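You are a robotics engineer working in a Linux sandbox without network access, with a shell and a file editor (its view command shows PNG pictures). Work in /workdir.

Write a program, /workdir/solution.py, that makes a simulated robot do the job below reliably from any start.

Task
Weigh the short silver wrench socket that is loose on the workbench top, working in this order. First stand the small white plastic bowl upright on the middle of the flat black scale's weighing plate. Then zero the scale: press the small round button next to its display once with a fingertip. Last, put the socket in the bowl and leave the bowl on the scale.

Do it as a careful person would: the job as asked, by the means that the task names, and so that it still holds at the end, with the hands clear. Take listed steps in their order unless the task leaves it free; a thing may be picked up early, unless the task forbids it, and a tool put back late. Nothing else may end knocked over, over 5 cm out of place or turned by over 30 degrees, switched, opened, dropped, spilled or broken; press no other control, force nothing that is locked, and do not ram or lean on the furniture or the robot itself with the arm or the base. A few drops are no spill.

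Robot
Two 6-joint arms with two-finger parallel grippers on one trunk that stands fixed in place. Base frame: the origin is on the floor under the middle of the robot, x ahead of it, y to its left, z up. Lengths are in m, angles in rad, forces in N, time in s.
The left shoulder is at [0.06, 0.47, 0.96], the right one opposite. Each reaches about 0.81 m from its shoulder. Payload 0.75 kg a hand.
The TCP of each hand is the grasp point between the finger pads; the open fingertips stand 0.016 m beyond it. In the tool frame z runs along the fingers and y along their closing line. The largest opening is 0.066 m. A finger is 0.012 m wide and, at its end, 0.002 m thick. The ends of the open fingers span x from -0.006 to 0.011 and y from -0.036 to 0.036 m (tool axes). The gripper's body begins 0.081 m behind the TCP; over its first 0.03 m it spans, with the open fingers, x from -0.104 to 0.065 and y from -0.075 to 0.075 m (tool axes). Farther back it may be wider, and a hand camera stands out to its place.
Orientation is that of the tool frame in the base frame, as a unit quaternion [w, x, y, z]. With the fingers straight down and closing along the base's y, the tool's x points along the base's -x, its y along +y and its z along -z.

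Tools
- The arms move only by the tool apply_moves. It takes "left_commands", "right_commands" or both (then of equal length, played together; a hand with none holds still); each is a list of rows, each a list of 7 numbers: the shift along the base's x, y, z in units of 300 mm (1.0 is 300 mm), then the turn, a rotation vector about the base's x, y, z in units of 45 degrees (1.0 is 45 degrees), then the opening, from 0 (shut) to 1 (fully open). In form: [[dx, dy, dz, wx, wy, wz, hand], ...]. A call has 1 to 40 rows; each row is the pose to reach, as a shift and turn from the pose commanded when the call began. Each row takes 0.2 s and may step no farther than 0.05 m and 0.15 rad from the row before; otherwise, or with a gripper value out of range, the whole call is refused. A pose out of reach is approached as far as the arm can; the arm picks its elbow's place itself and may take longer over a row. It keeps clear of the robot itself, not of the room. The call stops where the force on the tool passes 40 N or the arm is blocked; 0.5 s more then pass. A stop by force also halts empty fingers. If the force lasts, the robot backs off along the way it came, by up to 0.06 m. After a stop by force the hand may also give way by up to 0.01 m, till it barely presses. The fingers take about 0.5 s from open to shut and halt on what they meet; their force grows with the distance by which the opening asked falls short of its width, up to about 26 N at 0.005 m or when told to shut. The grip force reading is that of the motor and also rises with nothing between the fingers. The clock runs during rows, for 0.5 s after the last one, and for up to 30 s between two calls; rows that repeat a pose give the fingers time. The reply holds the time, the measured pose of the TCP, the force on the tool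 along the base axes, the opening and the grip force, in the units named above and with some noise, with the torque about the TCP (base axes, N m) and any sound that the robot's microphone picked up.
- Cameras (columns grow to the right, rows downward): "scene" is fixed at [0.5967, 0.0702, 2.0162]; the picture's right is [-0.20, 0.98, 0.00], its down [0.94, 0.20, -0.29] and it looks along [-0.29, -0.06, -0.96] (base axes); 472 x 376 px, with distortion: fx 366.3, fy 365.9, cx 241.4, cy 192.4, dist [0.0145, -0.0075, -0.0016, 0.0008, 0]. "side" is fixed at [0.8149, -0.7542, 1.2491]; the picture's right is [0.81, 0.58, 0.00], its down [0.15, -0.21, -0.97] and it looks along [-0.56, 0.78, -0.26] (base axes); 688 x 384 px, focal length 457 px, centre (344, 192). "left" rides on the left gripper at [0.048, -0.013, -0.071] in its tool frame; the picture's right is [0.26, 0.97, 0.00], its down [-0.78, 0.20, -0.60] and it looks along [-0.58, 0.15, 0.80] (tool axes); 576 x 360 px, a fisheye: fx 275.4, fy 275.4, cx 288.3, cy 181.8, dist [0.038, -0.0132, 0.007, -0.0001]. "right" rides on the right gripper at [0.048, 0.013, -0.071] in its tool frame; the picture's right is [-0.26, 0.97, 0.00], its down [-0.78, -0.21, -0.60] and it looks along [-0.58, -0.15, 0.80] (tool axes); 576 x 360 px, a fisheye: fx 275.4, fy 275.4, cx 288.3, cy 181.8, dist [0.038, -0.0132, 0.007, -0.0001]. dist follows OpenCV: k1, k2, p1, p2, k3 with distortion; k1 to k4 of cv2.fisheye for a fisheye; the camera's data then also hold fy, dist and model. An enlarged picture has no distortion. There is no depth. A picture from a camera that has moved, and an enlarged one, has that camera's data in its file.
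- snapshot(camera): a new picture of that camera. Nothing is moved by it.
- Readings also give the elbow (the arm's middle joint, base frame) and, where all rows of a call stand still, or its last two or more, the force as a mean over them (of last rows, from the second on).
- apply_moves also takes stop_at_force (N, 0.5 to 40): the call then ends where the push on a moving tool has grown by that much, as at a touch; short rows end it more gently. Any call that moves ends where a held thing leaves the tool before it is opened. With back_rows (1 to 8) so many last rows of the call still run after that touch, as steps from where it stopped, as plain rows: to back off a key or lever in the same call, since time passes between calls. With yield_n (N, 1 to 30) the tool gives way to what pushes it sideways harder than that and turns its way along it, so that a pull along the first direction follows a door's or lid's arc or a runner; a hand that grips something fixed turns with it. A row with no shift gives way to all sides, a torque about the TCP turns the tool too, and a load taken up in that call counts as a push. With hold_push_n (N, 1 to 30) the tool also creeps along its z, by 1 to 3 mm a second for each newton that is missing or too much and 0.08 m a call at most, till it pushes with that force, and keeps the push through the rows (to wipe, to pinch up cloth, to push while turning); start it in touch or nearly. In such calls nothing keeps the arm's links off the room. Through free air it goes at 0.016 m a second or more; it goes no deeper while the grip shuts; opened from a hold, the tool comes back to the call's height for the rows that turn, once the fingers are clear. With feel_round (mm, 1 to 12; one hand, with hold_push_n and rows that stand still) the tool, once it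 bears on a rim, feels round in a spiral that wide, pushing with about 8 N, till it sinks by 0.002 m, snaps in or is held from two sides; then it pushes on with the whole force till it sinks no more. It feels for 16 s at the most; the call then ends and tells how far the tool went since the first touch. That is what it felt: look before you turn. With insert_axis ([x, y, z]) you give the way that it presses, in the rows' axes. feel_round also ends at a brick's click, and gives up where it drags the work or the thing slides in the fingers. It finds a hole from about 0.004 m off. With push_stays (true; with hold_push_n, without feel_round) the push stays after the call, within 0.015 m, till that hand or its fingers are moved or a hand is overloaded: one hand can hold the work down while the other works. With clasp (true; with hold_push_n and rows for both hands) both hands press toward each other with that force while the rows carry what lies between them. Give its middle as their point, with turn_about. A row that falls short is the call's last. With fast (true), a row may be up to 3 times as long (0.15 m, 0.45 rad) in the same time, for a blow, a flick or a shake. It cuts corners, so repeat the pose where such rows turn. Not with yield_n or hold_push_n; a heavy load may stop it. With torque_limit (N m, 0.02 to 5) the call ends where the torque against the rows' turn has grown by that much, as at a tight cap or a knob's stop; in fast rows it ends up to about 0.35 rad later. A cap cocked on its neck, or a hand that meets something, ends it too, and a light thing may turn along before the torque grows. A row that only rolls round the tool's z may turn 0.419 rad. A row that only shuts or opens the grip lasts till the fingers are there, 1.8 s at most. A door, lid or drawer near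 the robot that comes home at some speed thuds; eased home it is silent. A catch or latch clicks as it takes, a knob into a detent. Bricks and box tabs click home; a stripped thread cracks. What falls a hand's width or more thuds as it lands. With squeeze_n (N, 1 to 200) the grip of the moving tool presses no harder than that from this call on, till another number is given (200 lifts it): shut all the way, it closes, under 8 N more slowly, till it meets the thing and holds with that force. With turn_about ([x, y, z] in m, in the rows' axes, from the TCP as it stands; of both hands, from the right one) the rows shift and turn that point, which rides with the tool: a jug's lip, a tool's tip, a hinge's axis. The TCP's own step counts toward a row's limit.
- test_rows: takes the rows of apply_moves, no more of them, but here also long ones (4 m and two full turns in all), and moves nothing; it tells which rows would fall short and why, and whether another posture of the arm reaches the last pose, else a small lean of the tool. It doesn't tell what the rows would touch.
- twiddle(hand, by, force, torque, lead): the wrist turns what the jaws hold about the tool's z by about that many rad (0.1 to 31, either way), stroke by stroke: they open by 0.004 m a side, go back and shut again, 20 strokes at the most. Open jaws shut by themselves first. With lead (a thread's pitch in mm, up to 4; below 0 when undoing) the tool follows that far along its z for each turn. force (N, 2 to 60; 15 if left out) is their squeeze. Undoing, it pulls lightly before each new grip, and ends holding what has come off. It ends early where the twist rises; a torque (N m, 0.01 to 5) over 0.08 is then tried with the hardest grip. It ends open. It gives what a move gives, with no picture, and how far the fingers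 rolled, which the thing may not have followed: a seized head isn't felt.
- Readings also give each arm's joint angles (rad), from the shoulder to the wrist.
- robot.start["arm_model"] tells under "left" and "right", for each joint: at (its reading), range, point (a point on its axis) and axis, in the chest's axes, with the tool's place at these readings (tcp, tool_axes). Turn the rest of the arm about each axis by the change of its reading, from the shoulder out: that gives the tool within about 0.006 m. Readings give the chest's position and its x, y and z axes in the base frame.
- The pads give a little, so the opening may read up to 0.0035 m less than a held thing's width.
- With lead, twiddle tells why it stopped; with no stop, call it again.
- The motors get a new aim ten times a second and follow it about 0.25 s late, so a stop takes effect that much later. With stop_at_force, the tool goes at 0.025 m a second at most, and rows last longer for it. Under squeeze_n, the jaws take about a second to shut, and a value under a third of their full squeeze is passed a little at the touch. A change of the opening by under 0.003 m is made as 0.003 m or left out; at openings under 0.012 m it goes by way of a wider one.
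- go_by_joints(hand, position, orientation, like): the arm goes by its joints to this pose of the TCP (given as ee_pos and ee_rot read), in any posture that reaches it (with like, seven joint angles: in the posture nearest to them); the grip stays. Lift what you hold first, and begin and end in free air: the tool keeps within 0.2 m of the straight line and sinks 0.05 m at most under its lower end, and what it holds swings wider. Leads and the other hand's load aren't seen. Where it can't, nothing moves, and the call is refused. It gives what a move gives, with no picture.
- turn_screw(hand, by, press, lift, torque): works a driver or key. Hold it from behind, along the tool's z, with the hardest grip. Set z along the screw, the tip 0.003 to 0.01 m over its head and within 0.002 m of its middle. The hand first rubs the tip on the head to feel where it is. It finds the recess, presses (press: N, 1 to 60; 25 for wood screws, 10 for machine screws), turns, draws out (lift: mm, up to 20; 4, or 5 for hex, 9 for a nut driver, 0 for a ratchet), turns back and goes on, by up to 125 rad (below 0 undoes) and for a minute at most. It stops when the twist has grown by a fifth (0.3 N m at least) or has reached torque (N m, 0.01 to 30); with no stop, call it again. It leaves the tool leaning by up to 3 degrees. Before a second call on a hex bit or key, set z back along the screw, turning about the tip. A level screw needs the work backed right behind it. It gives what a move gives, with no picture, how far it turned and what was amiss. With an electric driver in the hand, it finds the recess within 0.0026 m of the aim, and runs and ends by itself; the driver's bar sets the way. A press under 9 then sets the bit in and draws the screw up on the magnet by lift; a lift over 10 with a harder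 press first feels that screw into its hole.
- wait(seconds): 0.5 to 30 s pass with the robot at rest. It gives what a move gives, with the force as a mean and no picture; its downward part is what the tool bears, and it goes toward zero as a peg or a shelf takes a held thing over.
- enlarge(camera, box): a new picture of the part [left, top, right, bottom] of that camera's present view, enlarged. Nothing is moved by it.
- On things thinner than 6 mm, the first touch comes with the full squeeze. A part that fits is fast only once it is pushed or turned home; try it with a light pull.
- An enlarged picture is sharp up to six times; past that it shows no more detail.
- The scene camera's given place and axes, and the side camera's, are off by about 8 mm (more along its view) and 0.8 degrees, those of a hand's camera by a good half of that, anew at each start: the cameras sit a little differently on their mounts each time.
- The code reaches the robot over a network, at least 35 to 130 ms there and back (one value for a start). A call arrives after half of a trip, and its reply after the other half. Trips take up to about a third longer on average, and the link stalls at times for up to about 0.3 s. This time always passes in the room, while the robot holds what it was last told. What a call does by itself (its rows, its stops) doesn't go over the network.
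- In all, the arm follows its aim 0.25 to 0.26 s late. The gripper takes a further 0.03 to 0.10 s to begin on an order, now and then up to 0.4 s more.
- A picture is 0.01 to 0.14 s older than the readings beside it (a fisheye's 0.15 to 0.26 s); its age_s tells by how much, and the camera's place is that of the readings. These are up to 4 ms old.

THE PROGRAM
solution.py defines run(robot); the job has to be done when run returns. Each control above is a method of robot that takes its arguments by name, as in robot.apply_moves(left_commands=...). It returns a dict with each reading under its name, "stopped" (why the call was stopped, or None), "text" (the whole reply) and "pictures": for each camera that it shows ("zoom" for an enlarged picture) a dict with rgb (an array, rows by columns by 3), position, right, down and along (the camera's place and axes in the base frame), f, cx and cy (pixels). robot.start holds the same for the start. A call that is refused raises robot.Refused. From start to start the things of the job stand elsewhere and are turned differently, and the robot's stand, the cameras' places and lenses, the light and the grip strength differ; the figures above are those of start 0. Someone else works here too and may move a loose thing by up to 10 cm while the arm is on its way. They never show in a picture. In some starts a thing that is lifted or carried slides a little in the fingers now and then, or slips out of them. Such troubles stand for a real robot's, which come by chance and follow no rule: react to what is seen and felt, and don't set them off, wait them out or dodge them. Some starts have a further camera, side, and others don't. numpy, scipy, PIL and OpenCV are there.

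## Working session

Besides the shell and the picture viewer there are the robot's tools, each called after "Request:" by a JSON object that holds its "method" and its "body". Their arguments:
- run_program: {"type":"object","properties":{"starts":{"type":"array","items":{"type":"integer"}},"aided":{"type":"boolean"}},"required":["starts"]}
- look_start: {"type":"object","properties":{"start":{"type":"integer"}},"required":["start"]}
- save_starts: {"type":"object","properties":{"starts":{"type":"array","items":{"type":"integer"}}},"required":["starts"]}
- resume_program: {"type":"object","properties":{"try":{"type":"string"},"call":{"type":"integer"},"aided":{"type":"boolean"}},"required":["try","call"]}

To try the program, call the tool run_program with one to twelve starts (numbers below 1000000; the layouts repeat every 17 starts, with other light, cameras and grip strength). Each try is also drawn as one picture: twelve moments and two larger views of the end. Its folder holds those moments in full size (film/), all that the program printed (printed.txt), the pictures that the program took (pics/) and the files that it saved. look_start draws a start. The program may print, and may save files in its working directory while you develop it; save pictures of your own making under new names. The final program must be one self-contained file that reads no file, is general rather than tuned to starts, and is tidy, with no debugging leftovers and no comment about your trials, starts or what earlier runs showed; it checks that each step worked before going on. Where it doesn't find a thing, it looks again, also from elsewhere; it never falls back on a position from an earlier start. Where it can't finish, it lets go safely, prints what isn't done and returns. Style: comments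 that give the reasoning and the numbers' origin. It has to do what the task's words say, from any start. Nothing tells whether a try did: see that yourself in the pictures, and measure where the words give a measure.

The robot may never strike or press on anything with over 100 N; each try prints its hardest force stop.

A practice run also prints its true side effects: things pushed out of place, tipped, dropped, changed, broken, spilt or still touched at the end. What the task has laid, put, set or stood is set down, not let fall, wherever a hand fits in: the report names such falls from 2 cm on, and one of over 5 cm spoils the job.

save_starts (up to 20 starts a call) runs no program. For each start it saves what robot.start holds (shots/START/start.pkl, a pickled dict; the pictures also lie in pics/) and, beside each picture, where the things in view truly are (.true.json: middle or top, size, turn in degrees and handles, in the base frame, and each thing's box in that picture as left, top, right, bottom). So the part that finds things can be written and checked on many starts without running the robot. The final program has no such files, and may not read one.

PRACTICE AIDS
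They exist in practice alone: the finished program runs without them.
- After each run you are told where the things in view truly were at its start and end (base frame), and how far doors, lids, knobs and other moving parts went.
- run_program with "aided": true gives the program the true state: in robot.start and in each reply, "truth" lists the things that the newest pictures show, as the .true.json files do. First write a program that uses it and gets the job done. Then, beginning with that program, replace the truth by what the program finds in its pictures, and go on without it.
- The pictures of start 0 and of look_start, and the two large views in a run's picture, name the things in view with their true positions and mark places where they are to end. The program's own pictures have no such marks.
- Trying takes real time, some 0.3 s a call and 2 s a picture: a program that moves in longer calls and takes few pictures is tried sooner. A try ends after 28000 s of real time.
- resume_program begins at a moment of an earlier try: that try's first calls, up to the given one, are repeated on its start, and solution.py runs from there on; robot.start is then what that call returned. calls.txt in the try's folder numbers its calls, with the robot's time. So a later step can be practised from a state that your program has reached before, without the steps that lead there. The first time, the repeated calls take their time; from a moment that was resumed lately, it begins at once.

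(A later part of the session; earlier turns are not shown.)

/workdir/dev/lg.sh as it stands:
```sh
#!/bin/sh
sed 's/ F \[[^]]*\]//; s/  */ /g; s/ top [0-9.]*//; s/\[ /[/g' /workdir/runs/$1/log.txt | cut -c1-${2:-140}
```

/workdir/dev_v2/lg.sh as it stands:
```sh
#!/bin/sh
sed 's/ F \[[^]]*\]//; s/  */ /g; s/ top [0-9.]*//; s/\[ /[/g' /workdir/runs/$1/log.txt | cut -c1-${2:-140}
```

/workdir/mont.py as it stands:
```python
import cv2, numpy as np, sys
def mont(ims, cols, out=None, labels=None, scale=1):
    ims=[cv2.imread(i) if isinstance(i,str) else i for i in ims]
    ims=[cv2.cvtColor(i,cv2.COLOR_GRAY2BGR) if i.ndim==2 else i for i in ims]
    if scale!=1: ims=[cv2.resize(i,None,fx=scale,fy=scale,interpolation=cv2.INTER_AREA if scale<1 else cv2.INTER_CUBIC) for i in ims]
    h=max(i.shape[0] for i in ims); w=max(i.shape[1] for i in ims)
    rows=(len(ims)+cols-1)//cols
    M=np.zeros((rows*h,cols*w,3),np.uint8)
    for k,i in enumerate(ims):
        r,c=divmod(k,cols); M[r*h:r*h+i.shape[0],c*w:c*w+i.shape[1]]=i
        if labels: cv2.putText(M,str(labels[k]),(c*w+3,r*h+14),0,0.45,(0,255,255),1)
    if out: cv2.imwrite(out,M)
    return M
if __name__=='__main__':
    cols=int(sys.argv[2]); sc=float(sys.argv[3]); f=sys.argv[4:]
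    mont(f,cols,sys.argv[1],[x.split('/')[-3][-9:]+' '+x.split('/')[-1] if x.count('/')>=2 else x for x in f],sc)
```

```bash
cd /workdir/dev; ./lg.sh 019_start61 170 | grep -n "" | sed -n '75,175p'; ls ../runs/019_start61 | head -100 | tr '\n' ' '
```

```text
75: 63.4 find socket [546.5 -168.6 930.7]
76: 63.4 plan reach the socket [0.0272, 'right', 0.009] 0.4s
77: 63.4 relay 0.0272 [437.5 -76.6 930.7]
78: 63.4 plan reach the socket [0.0236] 0.0s
79: 70.3 move#57 r to [537.5 -174.2 1011.8] lean 15 bend 0.73 err [0.2 0.1 0.2] w 0.0660
80: 71.4 locate#59 socket hand OK seen 1.00 match 1.00 -guess [10.4 -3.5 5.2] tilt 0.7 -true [-1.1 -1.1 1.9] 0
81: 71.4 locate#60 socket scene OK seen 0.29 match 0.83 -guess [1.5 5.3 2.1] tilt 0.0 -true [-9.9 7.7 -1.1] 0
82: 71.4 moved? socket False
83: 71.4 adjust r [-10.4 3.5 -5.2] [0. 0. 0.]
84: 71.4 plan reach the socket [0.0266] 0.0s
85: 73.6 move#61 r to [541.9 -171.4 967.5] lean 15 bend 0.77 err [1.1 -1.8 0.6] w 0.0660
86: 74.6 locate#63 socket hand OK seen 1.00 match 1.00 -guess [0. 1. -1.4] tilt 0.8 -true [-11.4 3.4 -4.7] 0
87: 74.6 adjust r [-10.4 2.5 -3.7] [0. 0. 0.]
88: 77.5 move#64 r to [546.3 -168.7 933.2] lean 15 bend 0.83 err [1.2 -1.6 -1.9] w 0.0499
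89: 78.7 move#65 r to [545.5 -167.6 934.5] lean 15 bend 0.83 err [-0.5 -1.1 -5.8] w 0.0499
90: 78.7 settle [-1.4 -0. -4.4]
91: 80.3 grip 0.0 0.0253
92: 82.3 TRUE socket [558. -169. 960.] by [1. 2. 40.] tilt 0 yaw -149.0
93: 82.3 move#67 r to [545.5 -167.6 964.5] lean 15 bend 0.74 err [-1. 0.6 3.9] w 0.0253
94: 83.3 locate#69 socket hand OK seen 0.76 match 0.94 -guess [-0.3 1.7 -0.7] tilt 1.7 -true [-11.6 3.3 -4. ] 1
95: 86.1 TRUE socket [447. -80. 951.] by [-111. 89. -9.] tilt 1 yaw -134.0
96: 86.1 move#70 r to [436.1 -78.2 959.5] lean 14 bend 0.96 err [-0.8 -0.3 0.6] w 0.0253
97: 87.2 locate#72 socket hand OK seen 0.76 match 0.94 -guess [0.2 0.1 -0.2] tilt 0.3 -true [-10.6 3.6 -3.7] 1
98: 88.8 TRUE socket [447. -79. 932.] by [0. 1. -19.] tilt 2 yaw -134.0
99: 88.8 move#73 r to [436. -78.3 942.7] lean 14 bend 1.00 err [-0.9 1.1 -1.6] w 0.0253
100: 90.8 TRUE socket [447. -80. 920.] by [0. -1. -12.] tilt 1 yaw -134.0
101: 90.8 move#74 r to [436. -78.3 927.7] lean 14 bend 1.03 err [-0.9 1. 1.3] w 0.0253
102: 92.8 grip 0.0403 0.0404
103: 96.1 move#76 r to [436. -78.3 1017.7] lean 14 bend 0.77 err [-1.5 0.3 2.9] w 0.0404
104:101.0 move#77 r to [249.5 -467.4 1156.3] lean 0 bend 1.48 err [-0.1 0.3 1. ] w 0.0660
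105:101.0 locate#78 bowl scene OK seen 1.00 match 1.00 -guess [1.7 -0.3 9.2] tilt 0.1 -true [-9.7 2.8 11.9] 0
106:101.0 find bowl [474.6 91.1 996.7]
107:101.0 locate#79 scale scene OK seen 1.00 match 0.98 -guess [-0.1 -0. 0.2] tilt 1.4 -true [-12.6 3.4 2.9] 0
108:101.0 find scale [457.4 93.4 920.7]
109:101.0 off centre True [-0.7 -2.3]
110:101.0 count 0 4049
111:101.0 filled False
112:101.0 locate#81 socket scene OK seen 1.00 match 0.88 -guess [-1.5 1. 7.7] tilt 0.0 -true [-11. 3.4 4.5] 0
113:101.0 find socket [434.4 -76.7 930.7]
114:101.0 plan reach the socket [-0.0043, 'left', 0.016] 1.0s
115:101.0 relay -0.0043 None
116:101.0 plan reach the socket [0.657] 0.0s
117:108.6 move#82 l to [415.4 -49.4 1005.3] lean 30 bend 0.59 err [-0.2 1. -0.7] w 0.0658
118:109.6 locate#84 socket hand OK seen 1.00 match 1.00 -guess [0.7 2.1 5.8] tilt 0.4 -true [-12. 4.4 2.6] 0
119:109.6 locate#85 socket scene OK seen 1.00 match 0.88 -guess [1.4 0.9 6.9] tilt 0.0 -true [-11.2 3.2 3.6] 0
120:109.6 moved? socket False
121:109.6 adjust l [-11.5 0.4 -2.9] [0. -0.4 0.8]
122:109.6 plan reach the socket [0.6604] 0.0s
123:112.0 move#86 l to [423.8 -61.4 962.9] lean 30 bend 0.59 err [0.5 -0.4 1.3] w 0.0658
124:113.0 locate#88 socket hand OK seen 1.00 match 1.00 -guess [0.7 0.5 0.1] tilt 0.4 -true [-12. 2.8 -3.1] 0
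125:113.0 adjust l [-12.1 -0. -3. ] [0. -0.4 0.8]
126:115.7 move#89 l to [432.1 -73.4 930.6] lean 30 bend 0.52 err [0.3 0.9 -0.7] w 0.0498
127:115.7 settle [0.3 0.9 -0.7]
128:117.4 grip 0.0 0.0256
129:119.5 TRUE socket [442. -72. 953.] by [-5. 7. 33.] tilt 0 yaw -134.0
130:119.5 move#91 l to [427.1 -66.4 960.6] lean 30 bend 0.52 err [0.9 0.3 2.2] w 0.0256
131:120.6 locate#93 socket hand OK seen 0.81 match 1.00 -guess [1.4 -0.5 -0.5] tilt 0.4 -true [-11.6 2.5 -4. ] 0
132:120.6 plan reach into the bowl [0.0015] 0.3s
133:123.1 TRUE socket [402. -80. 916.] by [-40. -8. -37.] tilt 104 yaw 0.0
134:123.1 CALL 94 apply_moves stopped in row 5 (left hand): the held thing left the tool; the commanded pose is now the measured one []
135:123.1 PRINT Trouble: the left arm was stopped in row 5 (left hand): the held thing left the tool.
136:124.9 grip 0.012 0.012
137:127.7 move#96 l to [397.7 -9.6 1087.9] lean 29 bend 0.54 err [0.4 -0.9 20.9] w 0.0120
138:133.0 move#97 l to [247.8 470.1 1157. ] lean 0 bend 1.48 err [0.8 -3.9 -5. ] w 0.0660
139:133.7 locate#99 bowl scene OK seen 1.00 match 1.00 -guess [1.7 -0.3 9.2] tilt 0.1 -true [-9.7 2.8 11.9] 0
140:133.7 find bowl [474.6 91.1 996.7]
141:133.7 locate#100 scale scene OK seen 1.00 match 0.98 -guess [0.1 -0. 0.3] tilt 1.4 -true [-12.5 3.4 3.1] 0
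142:133.7 find scale [457.4 93.4 920.7]
143:133.7 off centre True [-0.8 -2.3]
144:133.7 count 0 4051
145:133.7 filled False
146:133.7 locate#102 socket scene NONE seen 1.00 match 0.36 -guess [-25.6 5.3 -1.4] tilt 0.0 -true [6.7 8.6 -0.7] 104
147:133.7 locate#104 socket scene NONE seen 1.00 match 0.07 -guess [-16. -9.3 -1.5] tilt 0.0 -true [132. -97.3 -0.7] 104
148:133.7 locate#104 socket-ly scene NONE seen 1.00 match 0.34 -guess [-4.7 -11.3 -3. ] tilt 0.0 -true [143.3 -99.3 -1. ] 104
149:133.7 locate#105 socket scene NONE seen 1.00 match 0.36 -guess [-20.2 -7.6 -7. ] tilt 0.1 -true [-16.2 4.4 -6.2] 104
150:133.7 locate#105 socket-ly scene NONE seen 1.00 match 0.61 -guess [-16. -5.3 5.7] tilt 0.1 -true [-12. 6.7 7.7] 104
151:133.7 locate#106 socket scene NONE seen 0.31 match 0.69 -guess [15.7 -1.2 18.8] tilt 0.0 -true [331.7 54.8 19.6] 104
152:133.7 locate#106 socket-ly scene NONE seen 0.37 match 0.93 -guess [20.6 -5.8 -0.5] tilt 0.0 -true [336.6 50.2 1.4] 104
153:133.7 locate#107 socket scene OK seen 1.00 match 0.50 -guess [12.8 2.5 27.7] tilt 0.1 -true [316.8 -33.5 28.5] 104
154:133.7 find socket [721. -118.6 930.7]
155:133.7 PRINT Trouble: no hand can reach the socket.
156:133.7 locate#108 bowl scene OK seen 1.00 match 1.00 -guess [1.7 -0.3 9.2] tilt 0.1 -true [-9.7 2.8 11.9] 0
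157:133.7 find bowl [474.6 91.1 996.7]
158:133.7 locate#109 scale scene OK seen 1.00 match 0.99 -guess [0.1 -0. 0.3] tilt 1.4 -true [-12.5 3.4 3.1] 0
159:133.7 find scale [457.4 93.4 920.7]
160:133.7 off centre True [-0.8 -2.3]
161:133.7 count 0 4050
162:133.7 filled False
163:133.7 locate#111 socket scene NONE seen 1.00 match 0.48 -guess [0.9 -8.9 1.6] tilt 0.1 -true [319.8 -47.4 2.3] 104
164:133.7 locate#113 socket scene NONE seen 1.00 match 0.05 -guess [9. 16.5 1. ] tilt 0.0 -true [153. -71.5 1.7] 104
165:133.7 locate#113 socket-ly scene NONE seen 1.00 match 0.29 -guess [-18.1 12.1 -1.9] tilt 0.0 -true [125.9 -75.9 0.1] 104
166:133.7 locate#114 socket scene NONE seen 1.00 match 0.33 -guess [5.1 -5.4 3.9] tilt 0.0 -true [9.1 6.6 4.7] 104
167:133.7 locate#114 socket-ly scene NONE seen 1.00 match 0.61 -guess [-21.3 -10.8 -16.8] tilt 0.3 -true [-17.3 1.2 -14.8] 104
168:133.7 locate#115 socket scene NONE seen 0.31 match 0.62 -guess [15.6 -1.4 19.6] tilt 0.0 -true [331.6 54.6 20.4] 104
169:133.7 locate#115 socket-ly scene NONE seen 0.42 match 0.81 -guess [20.9 -10.4 -1.1] tilt 0.0 -true [336.9 45.6 0.9] 104
170:133.7 locate#116 socket scene NONE seen 1.00 match 0.48 -guess [11. 9.8 -1.1] tilt 0.1 -true [-81. -510.2 -0.3] 104
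171:133.7 locate#116 socket-ly scene OK seen 1.00 match 0.74 -guess [8. 5. 5.6] tilt 0.3 -true [-84. -515. 7.5] 104
172:133.7 find socket [315.3 -600.4 928.3]
173:133.7 plan reach the socket [0.037, 'right', 0.019] 0.1s
174:133.7 relay 0.0370 [427.4 -76.6 928.3]
175:133.7 plan reach the socket [1.0437] 0.0s
calls.txt film film.png fit_006_scale.jpg fit_009_bowl.jpg fit_010_scale.jpg fit_013_bowl.jpg fit_014_bowl.jpg fit_017_bowl.jpg fit_022_bowl.jpg fit_025_bowl.jpg fit_026_scale.jpg fit_027_bowl.jpg fit_033_bowl.jpg fit_034_scale.jpg fit_036_bowl.jpg fit_038_scale.jpg fit_039_scale.jpg fit_042_scale.jpg fit_043_bowl.jpg fit_047_scale.jpg fit_050_bowl.jpg fit_051_scale.jpg fit_054_socket.jpg fit_059_socket.jpg fit_060_socket.jpg fit_063_socket.jpg fit_069_socket.jpg fit_072_socket.jpg fit_078_bowl.jpg fit_079_scale.jpg fit_081_socket.jpg fit_084_socket.jpg fit_085_socket.jpg fit_088_socket.jpg fit_093_socket.jpg fit_099_bowl.jpg fit_100_scale.jpg fit_102_socket.jpg fit_104_socket.jpg fit_104_socketly.jpg fit_105_socket.jpg fit_105_socketly.jpg fit_106_socket.jpg fit_106_socketly.jpg fit_107_socket.jpg fit_108_bowl.jpg fit_109_scale.jpg fit_111_socket.jpg fit_113_socket.jpg fit_113_socketly.jpg fit_114_socket.jpg fit_114_socketly.jpg fit_115_socket.jpg fit_115_socketly.jpg fit_116_socket.jpg fit_116_socketly.jpg fit_120_socket.jpg fit_120_socketly.jpg fit_121_socketly.jpg fit_124_socketly.jpg fit_127_bowl.jpg fit_128_scale.jpg fit_130_socket.jpg fit_132_socket.jpg fit_132_socketly.jpg fit_133_socket.jpg fit_133_socketly.jpg fit_134_socket.jpg fit_134_socketly.jpg fit_135_socket.jpg fit_136_bowl.jpg fit_137_scale.jpg fit_139_socket.jpg fit_141_socket.jpg fit_141_socketly.jpg fit_142_socket.jpg fit_142_socketly.jpg fit_143_socket.jpg fit_143_socketly.jpg fit_144_socket.jpg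 fit_145_bowl.jpg fit_146_scale.jpg fit_148_socket.jpg fit_150_socket.jpg fit_150_socketly.jpg fit_151_socket.jpg fit_151_socketly.jpg fit_152_socket.jpg fit_152_socketly.jpg fit_153_socket.jpg fit_153_socketly.jpg fit_154_bowl.jpg fit_155_scale.jpg fit_157_socket.jpg fit_159_socket.jpg fit_159_socketly.jpg fit_160_socket.jpg fit_160_socketly.jpg fit_161_socket.jpg 
```

```bash
cd /workdir; python mont.py /tmp/m.png 4 0.7 runs/019_start61/fit_102_socket.jpg runs/019_start61/fit_105_socket.jpg runs/019_start61/fit_105_socketly.jpg runs/019_start61/fit_106_socketly.jpg runs/019_start61/fit_107_socket.jpg runs/019_start61/fit_116_socketly.jpg runs/019_start61/fit_120_socketly.jpg runs/019_start61/fit_134_socketly.jpg; ls runs/019_start61/pics | sed -n '40,75p' | tr '\n' ' '
```

```text
043_zoom.png 045_left.json 045_left.png 046_zoom.json 046_zoom.png 049_left.json 049_left.png 050_zoom.json 050_zoom.png 055_left.json 055_left.png 060_zoom.json 060_zoom.png 061_zoom.json 061_zoom.png 062_zoom.json 062_zoom.png 063_scene.json 063_scene.png 064_zoom.json 064_zoom.png 065_scene.json 065_scene.png 066_scene.json 066_scene.png 070_right.json 070_right.png 071_zoom.json 071_zoom.png 074_right.json 074_right.png 082_right.json 082_right.png 085_right.json 085_right.png 093_zoom.json 
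```

View /tmp/m.png

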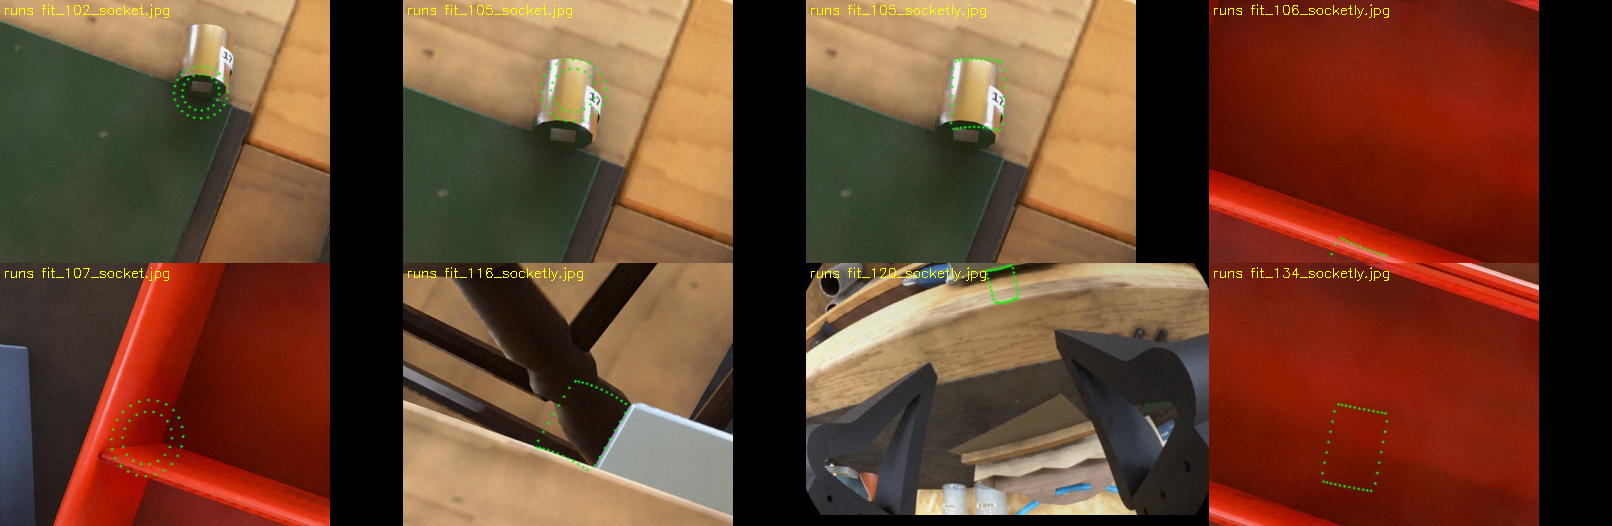

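```bash
cd /workdir/dev; cat p3_vision.py; cat dbg.py; cat lib.py
```

```text
# ----------------------------------------------------------------------------- seeing


class View:
    """A picture with its camera, and the parts of it that something is known to hide."""

    def __init__(self, picture, camera=None):
        self.rgb = picture["rgb"].astype(np.float32)
        self.camera = camera or self.given(picture)
        self.focal = np.array([picture["f"], picture.get("fy", picture["f"])], float)
        self.middle = np.array([picture["cx"], picture["cy"]], float) - 0.5     # from a pixel's middle
        self.model, self.dist = picture.get("model"), picture.get("dist")
        self.covers = []

    @staticmethod
    def given(picture):
        u, _, vt = np.linalg.svd(np.column_stack([picture[k] for k in ("right", "down", "along")]))
        return Pose(picture["position"], u @ vt)

    def project(self, points):
        v = self.camera.local(points)
        k = self.dist
        if self.model == "fisheye":
            r = np.hypot(v[..., 0], v[..., 1]) + 1e-12
            t = np.minimum(np.arctan2(r, v[..., 2]), 1.5)
            t2 = t * t
            xy = v[..., :2] * (t * (1 + t2 * (k[0] + t2 * (k[1] + t2 * (k[2] + t2 * k[3])))) / r)[..., None]
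        else:
            xy = v[..., :2] / np.maximum(v[..., 2:], 1e-4)
            if k is not None:
                x, y = np.clip(xy[..., 0], -1.3, 1.3), np.clip(xy[..., 1], -1.3, 1.3)
                r2 = x * x + y * y
                g = 1 + r2 * (k[0] + r2 * (k[1] + r2 * k[4]))
                xy = np.stack([x * g + 2 * k[2] * x * y + k[3] * (r2 + 2 * x * x),
                               y * g + k[2] * (r2 + 2 * y * y) + 2 * k[3] * x * y], -1)
        return xy * self.focal + self.middle

    def pixels_per_metre(self, point):
        return self.focal[0] / np.linalg.norm(point - self.camera.p)

    def at_height(self, points, z):
        """Points slid along their lines of sight to that height."""
        eye = self.camera.p
        return eye + (points - eye) * (z - eye[2]) / (points[..., 2:] - eye[2])

    def directions(self, points):
        """Stereographic, so that a finger right beside the lens has a finite outline."""
        v = unit(self.camera.local(points))
        return 2 * v[..., :2] / np.maximum(1 + v[..., 2:], 0.3)

    def cover(self, points, margin=0.01):
        """Marks the outline of these points, and `margin` rad round it, as hidden."""
        sides = ConvexHull(self.directions(points)).equations
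        self.covers.append(sides - [0, 0, margin])

    def sees(self, points):
        uv = self.project(points)
        height, width = self.rgb.shape[:2]
        seen = np.all((uv > 2) & (uv < [width - 3, height - 3]), axis=-1)
        if self.model == "fisheye":   # its corners are black
            seen &= np.linalg.norm(uv - self.middle, axis=-1) < 0.53 * width
        if self.covers:
            s = self.directions(points)
            for sides in self.covers:
                near = seen.copy()
                for side in sides:
                    near &= s @ side[:2] + side[2] < 0
                seen &= ~near
        return seen

    def sample(self, uv, blur=0.0):
        rgb = cv2.GaussianBlur(self.rgb, (0, 0), blur) if blur > 0.4 else self.rgb
        uv = uv.astype(np.float32)
        return cv2.remap(rgb, uv[..., 0], uv[..., 1], cv2.INTER_LINEAR,
                         borderMode=cv2.BORDER_REPLICATE)

    def plane(self, frame, half, cell):
        """The picture laid on the xy plane of a frame (rows along x): colours, seen, points."""
        a, b = (cell * np.arange(-round(h / cell), round(h / cell) + 1) for h in half)
        points = frame.at(np.stack(np.broadcast_arrays(a[:, None], b[None, :], 0.0), -1))
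        blur = 0.45 * cell * self.pixels_per_metre(frame.p)
        return self.sample(self.project(points), blur), self.sees(points), points


class Edges:
    """Points of a thing's outlines in its own frame. The tangents run anticlockwise as seen;
    `colour` weighs the change of red, green and blue going outward (all zero: any change)."""

    def __init__(self, *parts):
        self.points = np.vstack([p[0] for p in parts])
        self.tangents = unit(np.vstack([p[1] for p in parts]))
        self.colour = np.vstack([np.broadcast_to(p[2], p[0].shape) for p in parts]).astype(float)
        self.any = ~self.colour.any(axis=1)


def circle(radius, z, count):
    a = 2 * np.pi * (np.arange(count) + 0.5) / count
    c, s = np.cos(a), np.sin(a)
    return np.column_stack([radius * c, radius * s, z + 0 * a]), np.column_stack([-s, c, 0 * a])


def strokes(corners, spacing, closed=True):
    """Points along straight sides, keeping off the corners."""
    corners = np.asarray(corners, float)
    points, tangents = [], []
    for a, b in list(zip(corners, np.roll(corners, -1, axis=0)))[:None if closed else -1]:
        count = max(1, round(np.linalg.norm(b - a) / spacing))
        points.append(a + np.outer((np.arange(count) + 1) / (count + 1), b - a))
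        tangents.append(np.tile(b - a, (count, 1)))
    return np.vstack(points), np.vstack(tangents)


def spins(first, last, step):
    """Turns about the vertical, given in degrees, as rotation vectors."""
    return np.outer(degrees(first, last, step), UP)


UNTURNED = np.zeros((1, 3))


def summits(score, apart, count):
    """The rows and columns of the highest local maxima."""
    peaks = np.argwhere(score == ndimage.maximum_filter(score, apart))
    return peaks[np.argsort(-score[tuple(peaks.T)])[:count]]


def search(view, model, pose, half, cell, normal=None, turns=UNTURNED, sizes=(1.0,), count=5):
    """Slides a model's outlines over a plane through `pose` and returns the best poses.
    The plane faces the camera unless `normal` is given; `sizes` try other distances."""
    eye = view.camera.p
    frame = Pose(pose.p, align(UP, eye - pose.p if normal is None else normal))

    def on_plane(points):
        p, e = frame.local(points), frame.local(eye)
        return (e + (p - e) * (e[2] / (e[2] - p[:, 2]))[:, None])[:, :2]

    tries = []
    for turn in turns:
        turned = Pose(pose.p, pose.R @ rot(turn))
        edges = model(turned.local(eye))
        at = on_plane(turned.at(edges.points))
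        along = unit(on_plane(turned.at(edges.points + 1e-4 * edges.tangents)) - at)
        tries += [(turned, size, edges, np.rint(at * size / cell).astype(int),
                   along[:, ::-1] * [1, -1]) for size in sizes]
    pad = max(np.abs(t[3]).max() for t in tries) + 1
    rgb, seen, points = view.plane(frame, [h + pad * cell for h in half], cell)
    log = cv2.GaussianBlur(np.log(rgb + 15), (0, 0), 0.8)
    slope = np.stack(np.gradient(log, axis=(0, 1)), 2)
    rows, columns = seen.shape[0] - 2 * pad, seen.shape[1] - 2 * pad
    maps = {}

    def agreement(colour, sector):
        """How well each cell looks like such an edge; hidden cells count as undecided."""
        key = (tuple(colour), sector)
        if key not in maps:
            n = np.array([np.cos(sector * np.pi / 12), np.sin(sector * np.pi / 12)], np.float32)
            if colour.any():
                g = slope @ colour.astype(np.float32)
                across, size = np.maximum(g @ n, 0), np.linalg.norm(g, axis=2)
            else:
                across = np.linalg.norm(np.einsum("ijkc,k->ijc", slope, n), axis=2) / 1.5
                size = np.linalg.norm(slope, axis=(2, 3)) / 1.5
            maps[key] = np.where(seen, (across / (size + 1e-6)) ** 4 * size / (size + 0.04), 0.25)
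        return maps[key]

    found = []
    for turned, size, edges, at, outward in tries:
        score = np.zeros((rows, columns), np.float32)
        sectors = np.rint(np.arctan2(outward[:, 1], outward[:, 0]) * 12 / np.pi).astype(int) % 24
        for (i, j), colour, sector in zip(at + pad, edges.colour, sectors):
            score += agreement(colour, sector)[i:i + rows, j:j + columns]
        for i, j in summits(score, 5, count):
            p = points[i + pad, j + pad]
            found.append((score[i, j] / len(at), p, Pose(eye + (p - eye) / size, turned.R)))
    best = []       # they must differ in place or in tilt
    for _, p, candidate in sorted(found, key=lambda f: -f[0]):
        if len(best) < count and all(np.linalg.norm(p - at) > 2.5 * cell
                                     or angle(candidate.R[:, 2], other.R[:, 2]) > 0.1 for at, other in best):
            best.append((p, candidate))
    return [candidate for _, candidate in best]


class Fit:
    """A model's pose drawn onto the edges of a picture.
    seen: the share of its outlines in view; match: the share of those that lie on an edge."""

    def __init__(self, view, model, pose, reach, tolerance, spread=(0.02, 0.05), expected=None):
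        """reach, tolerance: how far off an edge may be at first and at last (m).
        spread: how far place and axes are thought to lie from `expected` (m, rad)."""
        self.pose, self.seen, self.match = pose, 0.0, 0.0
        expected = expected or pose
        prior = 1 / np.concatenate([np.broadcast_to(s, 3) for s in spread])
        for span in np.r_[np.geomspace(reach, 2.5 * tolerance, 5), 2.5 * tolerance]:
            edges = model(self.pose.local(view.camera.p))
            density = view.pixels_per_metre(self.pose.p)
            found = self.measure(view, edges, max(span * density, 2.5))
            if found is None:
                return
            keep, target, outward, strength = found
            points = edges.points[keep]
            slack = max(span / 2.5 * density, 0.8)
            for _ in range(3):
                world = self.pose.at(points)
                uv = view.project(world)
                miss = np.sum((target - uv) * outward, axis=1)
                by_place = np.column_stack([np.sum((view.project(world + 1e-5 * e) - uv) * outward, 1)
                                            for e in np.eye(3)]) / 1e-5
                jacobian = np.hstack([by_place, np.cross(world - self.pose.p, by_place)])
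                weight = np.sqrt(strength) / (1 + (miss / slack) ** 2) / slack
                off = np.r_[expected.p - self.pose.p, rot_vector(expected.R @ self.pose.R.T)]
                system = np.vstack([jacobian * weight[:, None], np.diag(prior)])
                step = np.linalg.lstsq(system, np.r_[miss * weight, off * prior], rcond=None)[0]
                self.pose = Pose(self.pose.p + step[:3], rot(step[3:]) @ self.pose.R)
        miss = np.sum((target - view.project(self.pose.at(points))) * outward, axis=1)
        hits = (np.abs(miss) < slack) & (strength > 0.35)
        self.seen, self.match = float(keep.mean()), float(hits.mean())

    def measure(self, view, edges, span):
        """For each point in view, the likeliest edge within `span` pixels across the outline."""
        world = self.pose.at(edges.points)
        keep = view.sees(world)
        if keep.sum() < 10:
            return None
        uv = view.project(world[keep])
        along = unit(view.project(self.pose.at(edges.points + 1e-4 * edges.tangents)[keep]) - uv)
        outward = along[:, ::-1] * [-1, 1]
        steps = np.arange(-np.ceil(span) - 3, np.ceil(span) + 3.1, 0.5)
        lines = uv[:, None] + steps[None, :, None] * outward[:, None]
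        profile = sum(view.sample(lines + k * along[:, None]) for k in (-1.2, 0, 1.2)) / 3
        slope = 2 * ndimage.gaussian_filter1d(profile, 1.6, axis=1, order=1)
        slope /= profile.mean(axis=1, keepdims=True) + 15
        answer = np.where(edges.any[keep, None], np.linalg.norm(slope, axis=2) / 1.5,
                          np.einsum("nsc,nc->ns", slope, edges.colour[keep]))
        inner = answer[:, 1:-1]
        peaks = (inner >= answer[:, :-2]) & (inner > answer[:, 2:]) & (np.abs(steps[1:-1]) <= span)
        liking = np.sqrt(np.maximum(inner, 0)) * np.exp(-0.5 * (steps[1:-1] / span) ** 2) * peaks
        k, n = liking.argmax(axis=1) + 1, np.arange(len(uv))
        before, at, after = answer[n, k - 1], answer[n, k], answer[n, k + 1]
        between = np.clip(0.5 * (after - before) / np.maximum(2 * at - before - after, 1e-9), -1, 1)
        at = np.where(liking.max(axis=1) > 0, at, 0)
        return (keep, uv + (steps[k] + 0.5 * between)[:, None] * outward, outward,
                at ** 2 / (at ** 2 + 0.03 ** 2))

    @property
    def score(self):
        return self.match * np.sqrt(self.seen)



# ---- DEV WRAPPER
import pickle, traceback, time, os
_OUT=open('log.txt','w'); _T={}; _F0={}; _N=[0]; _clock=[0]; _VIEWS=[]
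np.set_printoptions(linewidth=200,suppress=True,precision=1)
def say(*a): _OUT.write('%5.1f '%_clock[0]+' '.join(str(x) for x in a)+'\n'); _OUT.flush()
_print=print
def print(*a): say('PRINT',*a); _print(*a)
class _R:
    def __init__(s,r): s.r=r; s.start=r.start; s.Refused=r.Refused; s.note(r.start)
    def note(s,d):
        _clock[0]=d.get('clock',_clock[0]); _F0.update({k:d[k+'_contact_force'] for k in ('left','right') if k+'_contact_force' in d})
        for t in d.get('truth') or []:
            o=_T.get(t['name']); _T[t['name']]=t
            if o and 'centre' in o and np.linalg.norm(np.array(t['centre'])-o['centre'])>0.003: say('    TRUE',t['name'],np.array(t['centre'])*1e3,'by',(np.array(t['centre'])-o['centre'])*1e3,'tilt',t.get('tilt'),'yaw',t.get('yaw'))
    def __getattr__(s,n):
        f=getattr(s.r,n)
        def g(**k):
            d=f(**k); s.note(d); _N[0]+=1
            if d.get('stopped') or 'short' in d['text'] or 'sound' in d['text']: say('CALL',_N[0],n,d.get('stopped'),[l for l in d['text'].split('\n') if 'short' in l or 'sound' in l])
            for p in (d.get('pictures') or {}).values(): p['call']=_N[0]; p['truth']=dict(_T); _VIEWS.append(p)
            return d
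        return g
def _truth(kind):
    t=_T.get({'bowl':'plastic bowl','socket':'socket','scale':'parts scale'}[kind.name])
    return None if t is None else (np.array(t['centre'])+[0,0,kind.height/2],t.get('tilt'))
_fits=[]; _Fi=Fit.__init__
def _fi(s,*a,**k): _Fi(s,*a,**k); _fits.append(s)
Fit.__init__=_fi
_loc=Kind.locate; _LOC=[]
def _locate(s,view,guess,half,*a,**k):
    del _fits[:]; r=_loc(s,view,guess,half,*a,**k); t=_truth(s)
    F=sorted(_fits,key=lambda f:-f.score); f=next((f for f in F if r and np.array_equal(f.pose.p,r.p)),F[0])
    say('  locate#%d'%_N[0],s.name+{LYING:'-ly',PROPPED:'-pr'}.get(s,''),'hand' if view.model=='fisheye' else 'scene','OK' if r else 'NONE','seen %.2f match %.2f'%(f.seen,f.match),'-guess',(f.pose.p-guess.p)*1e3,'tilt %.1f'%np.degrees(angle(f.pose.R[:,2],UP)),*(('-true',(f.pose.p-t[0])*1e3,t[1]) if t else ()))
    im=view.rgb[:,:,::-1].astype(np.uint8).copy()
    W=f.pose.at(s.model(f.pose.local(view.camera.p)).points)
    for p,h in zip(view.project(W),view.sees(W)): cv2.circle(im,tuple(np.rint(np.clip(p,-999,9999)*8).astype(int).tolist()),10,(0,255,0) if h else (0,0,255),-1,cv2.LINE_AA,3)
    cv2.imwrite('fit_%03d_%s.jpg'%(_N[0],s.name+{LYING:'ly',PROPPED:'pr'}.get(s,'')),im)
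    _LOC.append(dict(call=_N[0],kind=s.name,camera=(view.camera.p,view.camera.R),covers=list(view.covers),guess=(guess.p,guess.R),half=half,a=a,k=k,found=r and (r.p,r.R)))
    return r
Kind.locate=_locate
def _wrap(c,n,after):
    f=getattr(c,n)
    def g(s,*a,**k):
        r=f(s,*a,**k); after(s,r,*a,**k); return r
    setattr(c,n,g)
def _qd(s,g):
    q=s.joints(g); return 'lean %.0f bend %.2f'%(np.degrees(angle(g.R[:,2],-UP)),q[2])
_wrap(Arm,'glide',lambda s,r,p,*a: say('  move#%d'%_N[0],s.side[0],'to',p[-1].p*1e3,_qd(s,p[-1]),'err',(s.pose.p-p[-1].p)*1e3,'F',np.array(_F0.get(s.side)),'w %.4f'%s.width))
_wrap(Arm,'settle',lambda s,r,g,*a: say('  settle',(s.pose.p-g.p)*1e3))
_wrap(Arm,'grip',lambda s,r,o: say('  grip',o,s.width))
_wrap(Hand,'calibrate',lambda s,r,p: say('calib',s.side,'%.2f'%s.mount_match))
_wrap(Hand,'adjust',lambda s,r,*a: say('  adjust',s.side[0],s.shift*1e3,np.degrees(rot_vector(s.skew))))
_wrap(Room,'find',lambda s,r,k,g=None: say('find',k[0].name,r and r.p*1e3))
_wrap(Room,'map_caddy',lambda s,r: say('caddy',s.caddy is not None and (s.scale.p[:2]@s.caddy[:,:2].T+s.caddy[:,2]).max()*1e3))
_wrap(Job,'bowl_stands',lambda s,r,*a: say('off centre',r,(s.room.bowl.p-s.room.scale.at(PLATE))[:2]*1e3))
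_wrap(Room,'moved',lambda s,r,t: say('  moved?',t.kind.name,r))
_wrap(Job,'relay',lambda s,r,so,c,o: say('relay %.4f'%c,r and r.p*1e3))
_wrap(Room,'bowl_filled',lambda s,r: say('filled',r))
def _cnt(a,b): say('  count',a,b); return a
_sz=shows_zero
def shows_zero(v,s): r=_sz(v,s); say('  zero?',r); return r
_ch=cheapest
def cheapest(o,w=None):
    t=time.time(); r=_ch(o,w)
    if w: say('plan',w,[x.side if isinstance(x,Hand) else round(float(x),4) for x in r if not isinstance(x,Pose)],'%.1fs'%(time.time()-t))
    return r
_LAG=[]
_wrap(Arm,'follow',lambda s,r,path: _LAG.append((s.side,False,len(s.load),s.anchored,s.inverse(s.command),s.inverse(s.read),s.way.copy(),np.array(path))))
_run=run
def run(robot):
    try: _run(_R(robot))
    except Exception: print(traceback.format_exc())
    say('END',_N[0],'calls',len(_VIEWS),'pictures')
    pickle.dump((_VIEWS,_LOC),open('views.pkl','wb')); pickle.dump(_LAG,open('lag.pkl','wb'))
import pickle,sys,json,glob
sys.path.insert(0,'/workdir')
from mont import mont
for f in ('p1_geom','p2_arm','p3_vision','p4_things','p5_room','p6_job'): exec(open(f'/workdir/dev/{f}.py').read())
np.set_printoptions(linewidth=200,suppress=True,precision=1)
def start(s): return pickle.load(open(f'/workdir/shots/{s}/start.pkl','rb'))
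def truth(s):
    T={}
    for f in glob.glob(f'/workdir/shots/{s}/pics/*.true.json'):
        for t in json.load(open(f))['things']: T[t['name']]=t
    return T
def readpose(d,side):
    w,x,y,z=d[side+'_ee_rot']; return Pose(d[side+'_ee_pos'],Rotation.from_quat([x,y,z,w]).as_matrix())
def draw(view,fits,k=1,crop=None):
    im=cv2.resize(view.rgb[:,:,::-1].astype(np.uint8),None,fx=k,fy=k,interpolation=cv2.INTER_CUBIC)
    for f in fits:
        if not hasattr(f,'marks'): continue
        uv=view.project(f.pose.at(f.marks[3]))
        for p,h in zip(uv,f.marks[1]): cv2.circle(im,tuple(np.rint(((p+0.5)*k-0.5)*8).astype(int).tolist()),10,(0,255,0) if h else (0,0,255),-1,cv2.LINE_AA,3)
    return im
def calibrate(d,side):
    P=d['pictures'][side]; cam=readpose(d,side).inverse()@View.given(P); v=View(P,cam); m=finger_model(d[side+'_width'])
    c=search(v,m,Pose([0,0,0]),(0.012,0.012),0.0007,sizes=(0.88,0.92,0.96,1,1.04,1.08,1.12),count=4)
    f=max((Fit(v,m,p,0.002,0.0004,(0.005,0.008),Pose([0,0,0])) for p in c),key=lambda f:f.score)
    return f.pose.inverse()@cam
def cover_fingers(v,tool,w):
    for sign in (-1,1):
        c=finger_corners(FINGER,w,sign)
        for k in range(len(c)-1): v.cover(tool.at(c[k:k+2].reshape(-1,3)),0.02)
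```

```bash
cd /workdir/dev; cat p1_geom.py p2_arm.py; cat fault.py f_sock.py f_bowl.py build.sh
```

```text
"""Weighs the socket: bowl onto the plate, scale zeroed, socket into the bowl.

The scene camera finds the things by fitting their outlines to its picture. Neither it nor the
arms are true to better than a centimetre, so a hand looks at each thing with its own camera before
it touches it. Between the steps the arms are parked, and a fresh look decides what comes next.
Lengths are in metres and angles in radians.
"""
import contextlib
import itertools
import re

import cv2
import numpy as np
from scipy import ndimage
from scipy.spatial import ConvexHull
from scipy.spatial.transform import Rotation

# ----------------------------------------------------------------------------- geometry

UP = np.array([0.0, 0.0, 1.0])
DOWN = np.diag([-1.0, 1.0, -1.0])   # fingers straight down, closing along the base's y


def unit(v):
    v = np.asarray(v, float)
    return v / np.maximum(np.linalg.norm(v, axis=-1, keepdims=True), 1e-12)


def degrees(first, last, step):
    """A range given in degrees, with both ends."""
    return np.radians(np.arange(first, last + step / 2, step))


def rot(vector):
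    return Rotation.from_rotvec(vector).as_matrix()


def rot_vector(matrix):
    return Rotation.from_matrix(matrix).as_rotvec()


def rot_x(a):
    c, s = np.cos(a), np.sin(a)
    return np.array([[1, 0, 0], [0, c, -s], [0, s, c]])


def rot_y(a):
    c, s = np.cos(a), np.sin(a)
    return np.array([[c, 0, s], [0, 1, 0], [-s, 0, c]])


def rot_z(a):
    c, s = np.cos(a), np.sin(a)
    return np.array([[c, -s, 0], [s, c, 0], [0, 0, 1]])


def align(a, b):
    """The shortest turn that takes direction a to direction b."""
    axis = np.cross(unit(a), unit(b))
    return rot(unit(axis) * np.arctan2(np.linalg.norm(axis), unit(a) @ unit(b)))


def angle(a, b):
    return float(np.arccos(np.clip(unit(a) @ unit(b), -1, 1)))


def bearing(v):
    return float(np.arctan2(v[1], v[0]))


def flat(v):
    return float(np.hypot(v[0], v[1]))


def leaning(heading, lean, roll=0.0):
    """Fingers pointing down and, by `lean`, toward `heading`; then rolled about themselves."""
    return rot_z(heading) @ rot_y(-lean) @ DOWN @ rot_z(roll)


class Pose:
    """A place p and axes R (columns)."""

    def __init__(self, p, R=None):
        self.p = np.array(p, float)
        self.R = np.eye(3) if R is None else np.array(R, float)

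    def __matmul__(self, other):
        return Pose(self.at(other.p), self.R @ other.R)

    def at(self, points):
        return np.asarray(points, float) @ self.R.T + self.p

    def local(self, points):
        return (np.asarray(points, float) - self.p) @ self.R

    def inverse(self):
        return Pose(-self.p @ self.R, self.R.T)

    def shifted(self, by):
        return Pose(self.p + by, self.R)

    def distance(self, other):
        """In metres, a radian counting as 0.3 m: about the ratio of a row's two limits."""
        return max(np.linalg.norm(other.p - self.p), 0.3 * np.linalg.norm(rot_vector(other.R @ self.R.T)))

    def toward(self, other, share):
        turn = rot(share * rot_vector(other.R @ self.R.T))
        return Pose(self.p + share * (other.p - self.p), turn @ self.R)


class Trouble(Exception):
    """A step that cannot be done or did not work."""


class Overload(Trouble):
    """A move that was stopped by the force on the tool."""


# ----------------------------------------------------------------------------- the arms

FULL_OPENING = 0.066
EASY_SPAN = 0.58    # shoulder to wrist; the straight arm's is 0.606
ALONG_FOREARM = np.array([[0.0, 0, 1], [0, 1, 0], [-1, 0, 0]])  # tool axes with a straight wrist


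class Arm:
    """One arm. All poses given to it or taken from it are in the frame of the survey;
    `shift` and `skew` hold how the hand truly lies against what its motors read."""

    def __init__(self, robot, side):
        self.robot, self.side = robot, side
        model = robot.start["arm_model"][side]
        joints = np.array(model["point"])
        self.shoulder = joints[1] + robot.start["chest position"]
        self.upper = np.linalg.norm(joints[3] - joints[1])
        self.fore = np.linalg.norm(joints[5] - joints[3])
        self.reach = np.linalg.norm(np.array(model["tcp"]) - joints[5])
        self.shift, self.skew = np.zeros(3), np.eye(3)
        self.take(robot.start)
        self.restart(self.read, False)
        self.opening = self.width

    def restart(self, command, anchored):
        """`command` is the pose that the next rows count from, `aim` where the joints are meant to be."""
        self.command, self.anchored = command, anchored
        self.aim, self.way = self.inverse(self.bent(self.read, 0.2)), np.zeros(6)

    def take(self, reply):
        w, x, y, z = reply[self.side + "_ee_rot"]
        self.read = Pose(reply[self.side + "_ee_pos"], Rotation.from_quat([x, y, z, w]).as_matrix())
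        self.width = reply[self.side + "_width"]
        self.angles = [float(a) for a in reply[self.side + "_joint angles"]]

    @property
    def pose(self):
        return self.to_true(self.read)

    def to_true(self, read):
        return Pose(read.p + self.shift, self.skew @ read.R)

    def to_read(self, pose):
        return Pose(pose.p - self.shift, self.skew.T @ pose.R)

    def inverse(self, read):
        """Waist, upper arm's elevation, elbow's bend and the three wrist angles (elbow up)."""
        wrist = read.p - self.reach * read.R[:, 2] - self.shoulder
        span = np.linalg.norm(wrist)
        waist = bearing(wrist)
        at_shoulder, at_wrist = (
            np.arccos(np.clip((a * a + span * span - b * b) / (2 * a * span), -1, 1))
            for a, b in ((self.upper, self.fore), (self.fore, self.upper)))
        rise, bend = np.arctan2(wrist[2], flat(wrist)) + at_shoulder, at_shoulder + at_wrist
        m = (rot_z(waist) @ rot_y(bend - rise)).T @ read.R @ ALONG_FOREARM.T
        return np.array([waist, rise, bend, np.arctan2(m[1, 0], -m[2, 0]),
                         np.arccos(np.clip(m[0, 0], -1, 1)), np.arctan2(m[0, 1], m[0, 2])])

    def forward(self, q):
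        upper, fore = rot_z(q[0]) @ rot_y(-q[1]), rot_z(q[0]) @ rot_y(q[2] - q[1])
        R = fore @ rot_x(q[3]) @ rot_y(q[4]) @ rot_x(q[5]) @ ALONG_FOREARM
        return Pose(self.shoulder + self.upper * upper[:, 0] + self.fore * fore[:, 0]
                    + self.reach * R[:, 2], R)

    def bent(self, read, bend):
        """Drawn toward the shoulder until the elbow is bent by at least so much."""
        wrist = read.p - self.reach * read.R[:, 2] - self.shoulder
        span = (self.upper + self.fore) * np.cos(bend / 2)
        return read.shifted(-unit(wrist) * max(0.0, np.linalg.norm(wrist) - span))

    def joints(self, pose):
        return self.inverse(self.bent(self.to_read(pose), 0.2))

    def wrist(self, pose):
        """The wrist's centre, from the shoulder."""
        read = self.to_read(pose)
        return read.p - self.reach * read.R[:, 2] - self.shoulder

    def reaches(self, pose, bend=0.35):
        """Within the joints' ranges with some room, and the elbow bent by at least so much."""
        q = self.inverse(self.to_read(pose))
        return bool(bend <= q[2] < 2.4 and abs(q[3]) < 1.6 and 0.25 < q[4] < 2.1
                    and abs(q[5]) < 2.8)

    def strain(self, pose):
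        """A cost for planning: the last centimetres of reach and a twisted wrist are avoided."""
        q = self.joints(pose)
        return (20 * max(0.0, np.linalg.norm(self.wrist(pose)) - EASY_SPAN)
                + 0.3 * abs(q[3]) + 0.1 * abs(q[5]))

    def above(self, pose, height):
        """That much higher, and drawn back as far as the reach asks."""
        wrist = self.wrist(pose)
        span = max(np.linalg.norm(wrist), EASY_SPAN)
        out = min(flat(wrist), np.sqrt(max(span ** 2 - (wrist[2] + height) ** 2, 0.01)))
        return pose.shifted(unit(wrist * [1, 1, 0]) * (out - flat(wrist)) + height * UP)

    def lag(self, q):
        """How far the joints come to rest from their commands (fitted to their readings). Gravity
        pulls them down, and friction holds each back against the `way` it turned last. At the
        shoulder both grow with the reach, and come to as much as 3 cm at the tool. A nearly
        straight elbow hangs low whichever way it turned."""
        out = self.upper * np.cos(q[1]) + self.fore * np.cos(q[1] - q[2])
        elbow = 0.008 * min(q[2], 1.0)
        sag = np.array([0, -0.055 * out, 0.014 - elbow, 0, 0, 0])
        return sag - self.way * [0.003, 0.045 * out, elbow, 0.0015, 0.005, 0.002]

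    def follow(self, path):
        """Runs through joint values, a row each, sent ahead by the lag. The first row only takes
        up the friction; otherwise the elbow would start before the shoulder, and the tool dip.
        An elbow that is not to turn is left slack, so that its friction does not read as force."""
        ways, turned = [self.way * [1, 1, 0, 1, 1, 1]], self.aim
        for q in path:
            moves = np.abs(q - turned) > 0.002
            ways.append(np.where(moves, np.sign(q - turned), ways[-1]))
            turned = np.where(moves, q, turned)
        goals = []
        for q, self.way in zip([self.aim, *path], [ways[1], *ways[1:]]):
            goals.append(self.bent(self.forward(q - self.lag(q)), 0.1))
        self.aim = path[-1]
        self.send(goals)
        if not self.anchored:       # reading and lag tell the commanded pose to a few millimetres
            self.aim = self.joints(self.pose)
            self.command = self.forward(self.aim - self.lag(self.aim))

    def send(self, goals):
        """Sends commanded poses as rows, in as many rows and calls as the limits need."""
        poses, last = [], self.command
        for goal in goals:
            parts = int(last.distance(goal) / 0.042) + 1
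            poses += [last.toward(goal, (k + 1) / parts) for k in range(parts)]
            last = goal
        grip = float(np.clip(self.opening / FULL_OPENING, 0, 1))
        while poses:
            rows = []
            for pose in poses[:40]:
                turn = rot_vector(pose.R @ self.command.R.T)
                if np.linalg.norm(turn) > 2.4:
                    break
                rows.append([*((pose.p - self.command.p) / 0.3).tolist(),
                             *(turn / (np.pi / 4)).tolist(), grip])
            reply = self.robot.apply_moves(**{self.side + "_commands": rows})
            self.take(reply)
            if reply["stopped"]:
                self.restart(self.read, False)
                why = reply["stopped"].split(";")[0]
                raise (Overload if "force" in why else Trouble)(f"the {self.side} arm was {why}")
            short = re.search(r"out of reach.*?row (\d+)", reply["text"])    # such a row is a call's last
            done = int(short.group(1)) if short else len(rows)
            self.command, poses = poses[done - 1], poses[done:]
            self.anchored &= not short

    def anchor(self, pose):
        """Rows count from the commanded pose, which no reading tells; a goal given outright does."""
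        goal = self.to_read(pose)
        x, y, z, w = Rotation.from_matrix(goal.R).as_quat().tolist()
        reply = self.robot.go_by_joints(hand=self.side, position=goal.p.tolist(),
                                        orientation=[w, x, y, z], like=self.angles)
        self.take(reply)
        self.restart(self.read if reply["stopped"] else goal, not reply["stopped"])

    def glide(self, poses, step, resumes=2):
        """Through poses by about `step` metres a row, starting and ending gently. Near full stretch
        the elbow turns far for little way, so a radian of it counts as a quarter of a metre.
        There the joints' friction alone reads as 35 to 40 N, so such a stop is not final at once."""
        joints = np.array([self.aim, *map(self.joints, poses)])
        gone = np.cumsum([0] + [max(self.forward(a).distance(self.forward(b)), 0.25 * abs(b - a)[2], 1e-9)
                                for a, b in zip(joints, joints[1:])])
        t = np.linspace(0, 1, int(1.3 * gone[-1] / step) + 3)[1:]
        marks = gone[-1] * (t - 0.3 * np.sin(2 * np.pi * t) / (2 * np.pi))
        try:
            self.follow(np.column_stack([np.interp(marks, gone, q) for q in joints.T]))
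        except Overload:
            if not resumes or self.aim[2] > 0.7:
                raise
            passed = int(np.argmin([self.pose.distance(pose) for pose in poses])) + 1
            self.glide(poses[passed:] or poses[-1:], step, resumes - 1)
            self.glide(poses[-1:], step, 0)     # the commanded pose was not known the first time

    def move(self, goal, step=0.012):
        """A short way; over some centimetres the joints' own path is straight to a millimetre."""
        self.glide([goal], step)

    def rise(self, height, step=0.012):
        """From the aim, not from the reading, so that a stretched arm rises by its shoulder alone."""
        self.move(self.above(self.to_true(self.forward(self.aim)), height), step)

    def settle(self, goal, within):
        """Aims beyond a pose by what the friction has left of the way to it."""
        miss = goal.p - self.pose.p
        if np.linalg.norm(miss) > within:
            self.move(goal.shifted(0.7 * miss))

    def grip(self, opening):
        self.opening = opening
        self.send([self.command] * 2)

# ---- DEV: let go on the way, to practise the recovery
import zlib
_F={'left':1}
_travel=Hand.travel
def _ftravel(s,goal,step=0.035):
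    rng=np.random.default_rng(zlib.crc32(s.robot.start['pictures']['scene']['rgb'].tobytes()))
    if len(s.load)==FAULT_POINTS and _F['left']:
        _F['left']-=1; share=rng.uniform(*FAULT_SHARE); send=s.send
        def cut(goals):
            del s.send
            s.send(goals[:max(1,int(share*len(goals)))]); s.opening=s.width+0.012; s.send([s.command]*2); s.opening=0.0; s.send([s.command]*4)
            say('FAULT at share %.2f'%share,s.pose.p*1e3)
            s.restart(s.read,False)
            raise Trouble('dev drop')
        s.send=cut
    return _travel(s,goal,step)
Hand.travel=_ftravel
FAULT_POINTS=24; FAULT_SHARE=(0.1,0.8)
FAULT_POINTS=48; FAULT_SHARE=(0.3,0.8)
#!/bin/sh
cd /workdir/dev; cat p1_geom.py p2_arm.py p3_vision.py p4_things.py p5_room.py p6_job.py "$@" > ../solution.py
[ $# -gt 0 ] && sed -i 's/return np.sum(slope\[seen\] > 0.12) > 40/return _cnt(np.sum(slope[seen] > 0.12), seen.sum()) > 40/' ../solution.py
python -m pyflakes ../solution.py 2>/dev/null | head; python -c "import ast;ast.parse(open('../solution.py').read())"
```

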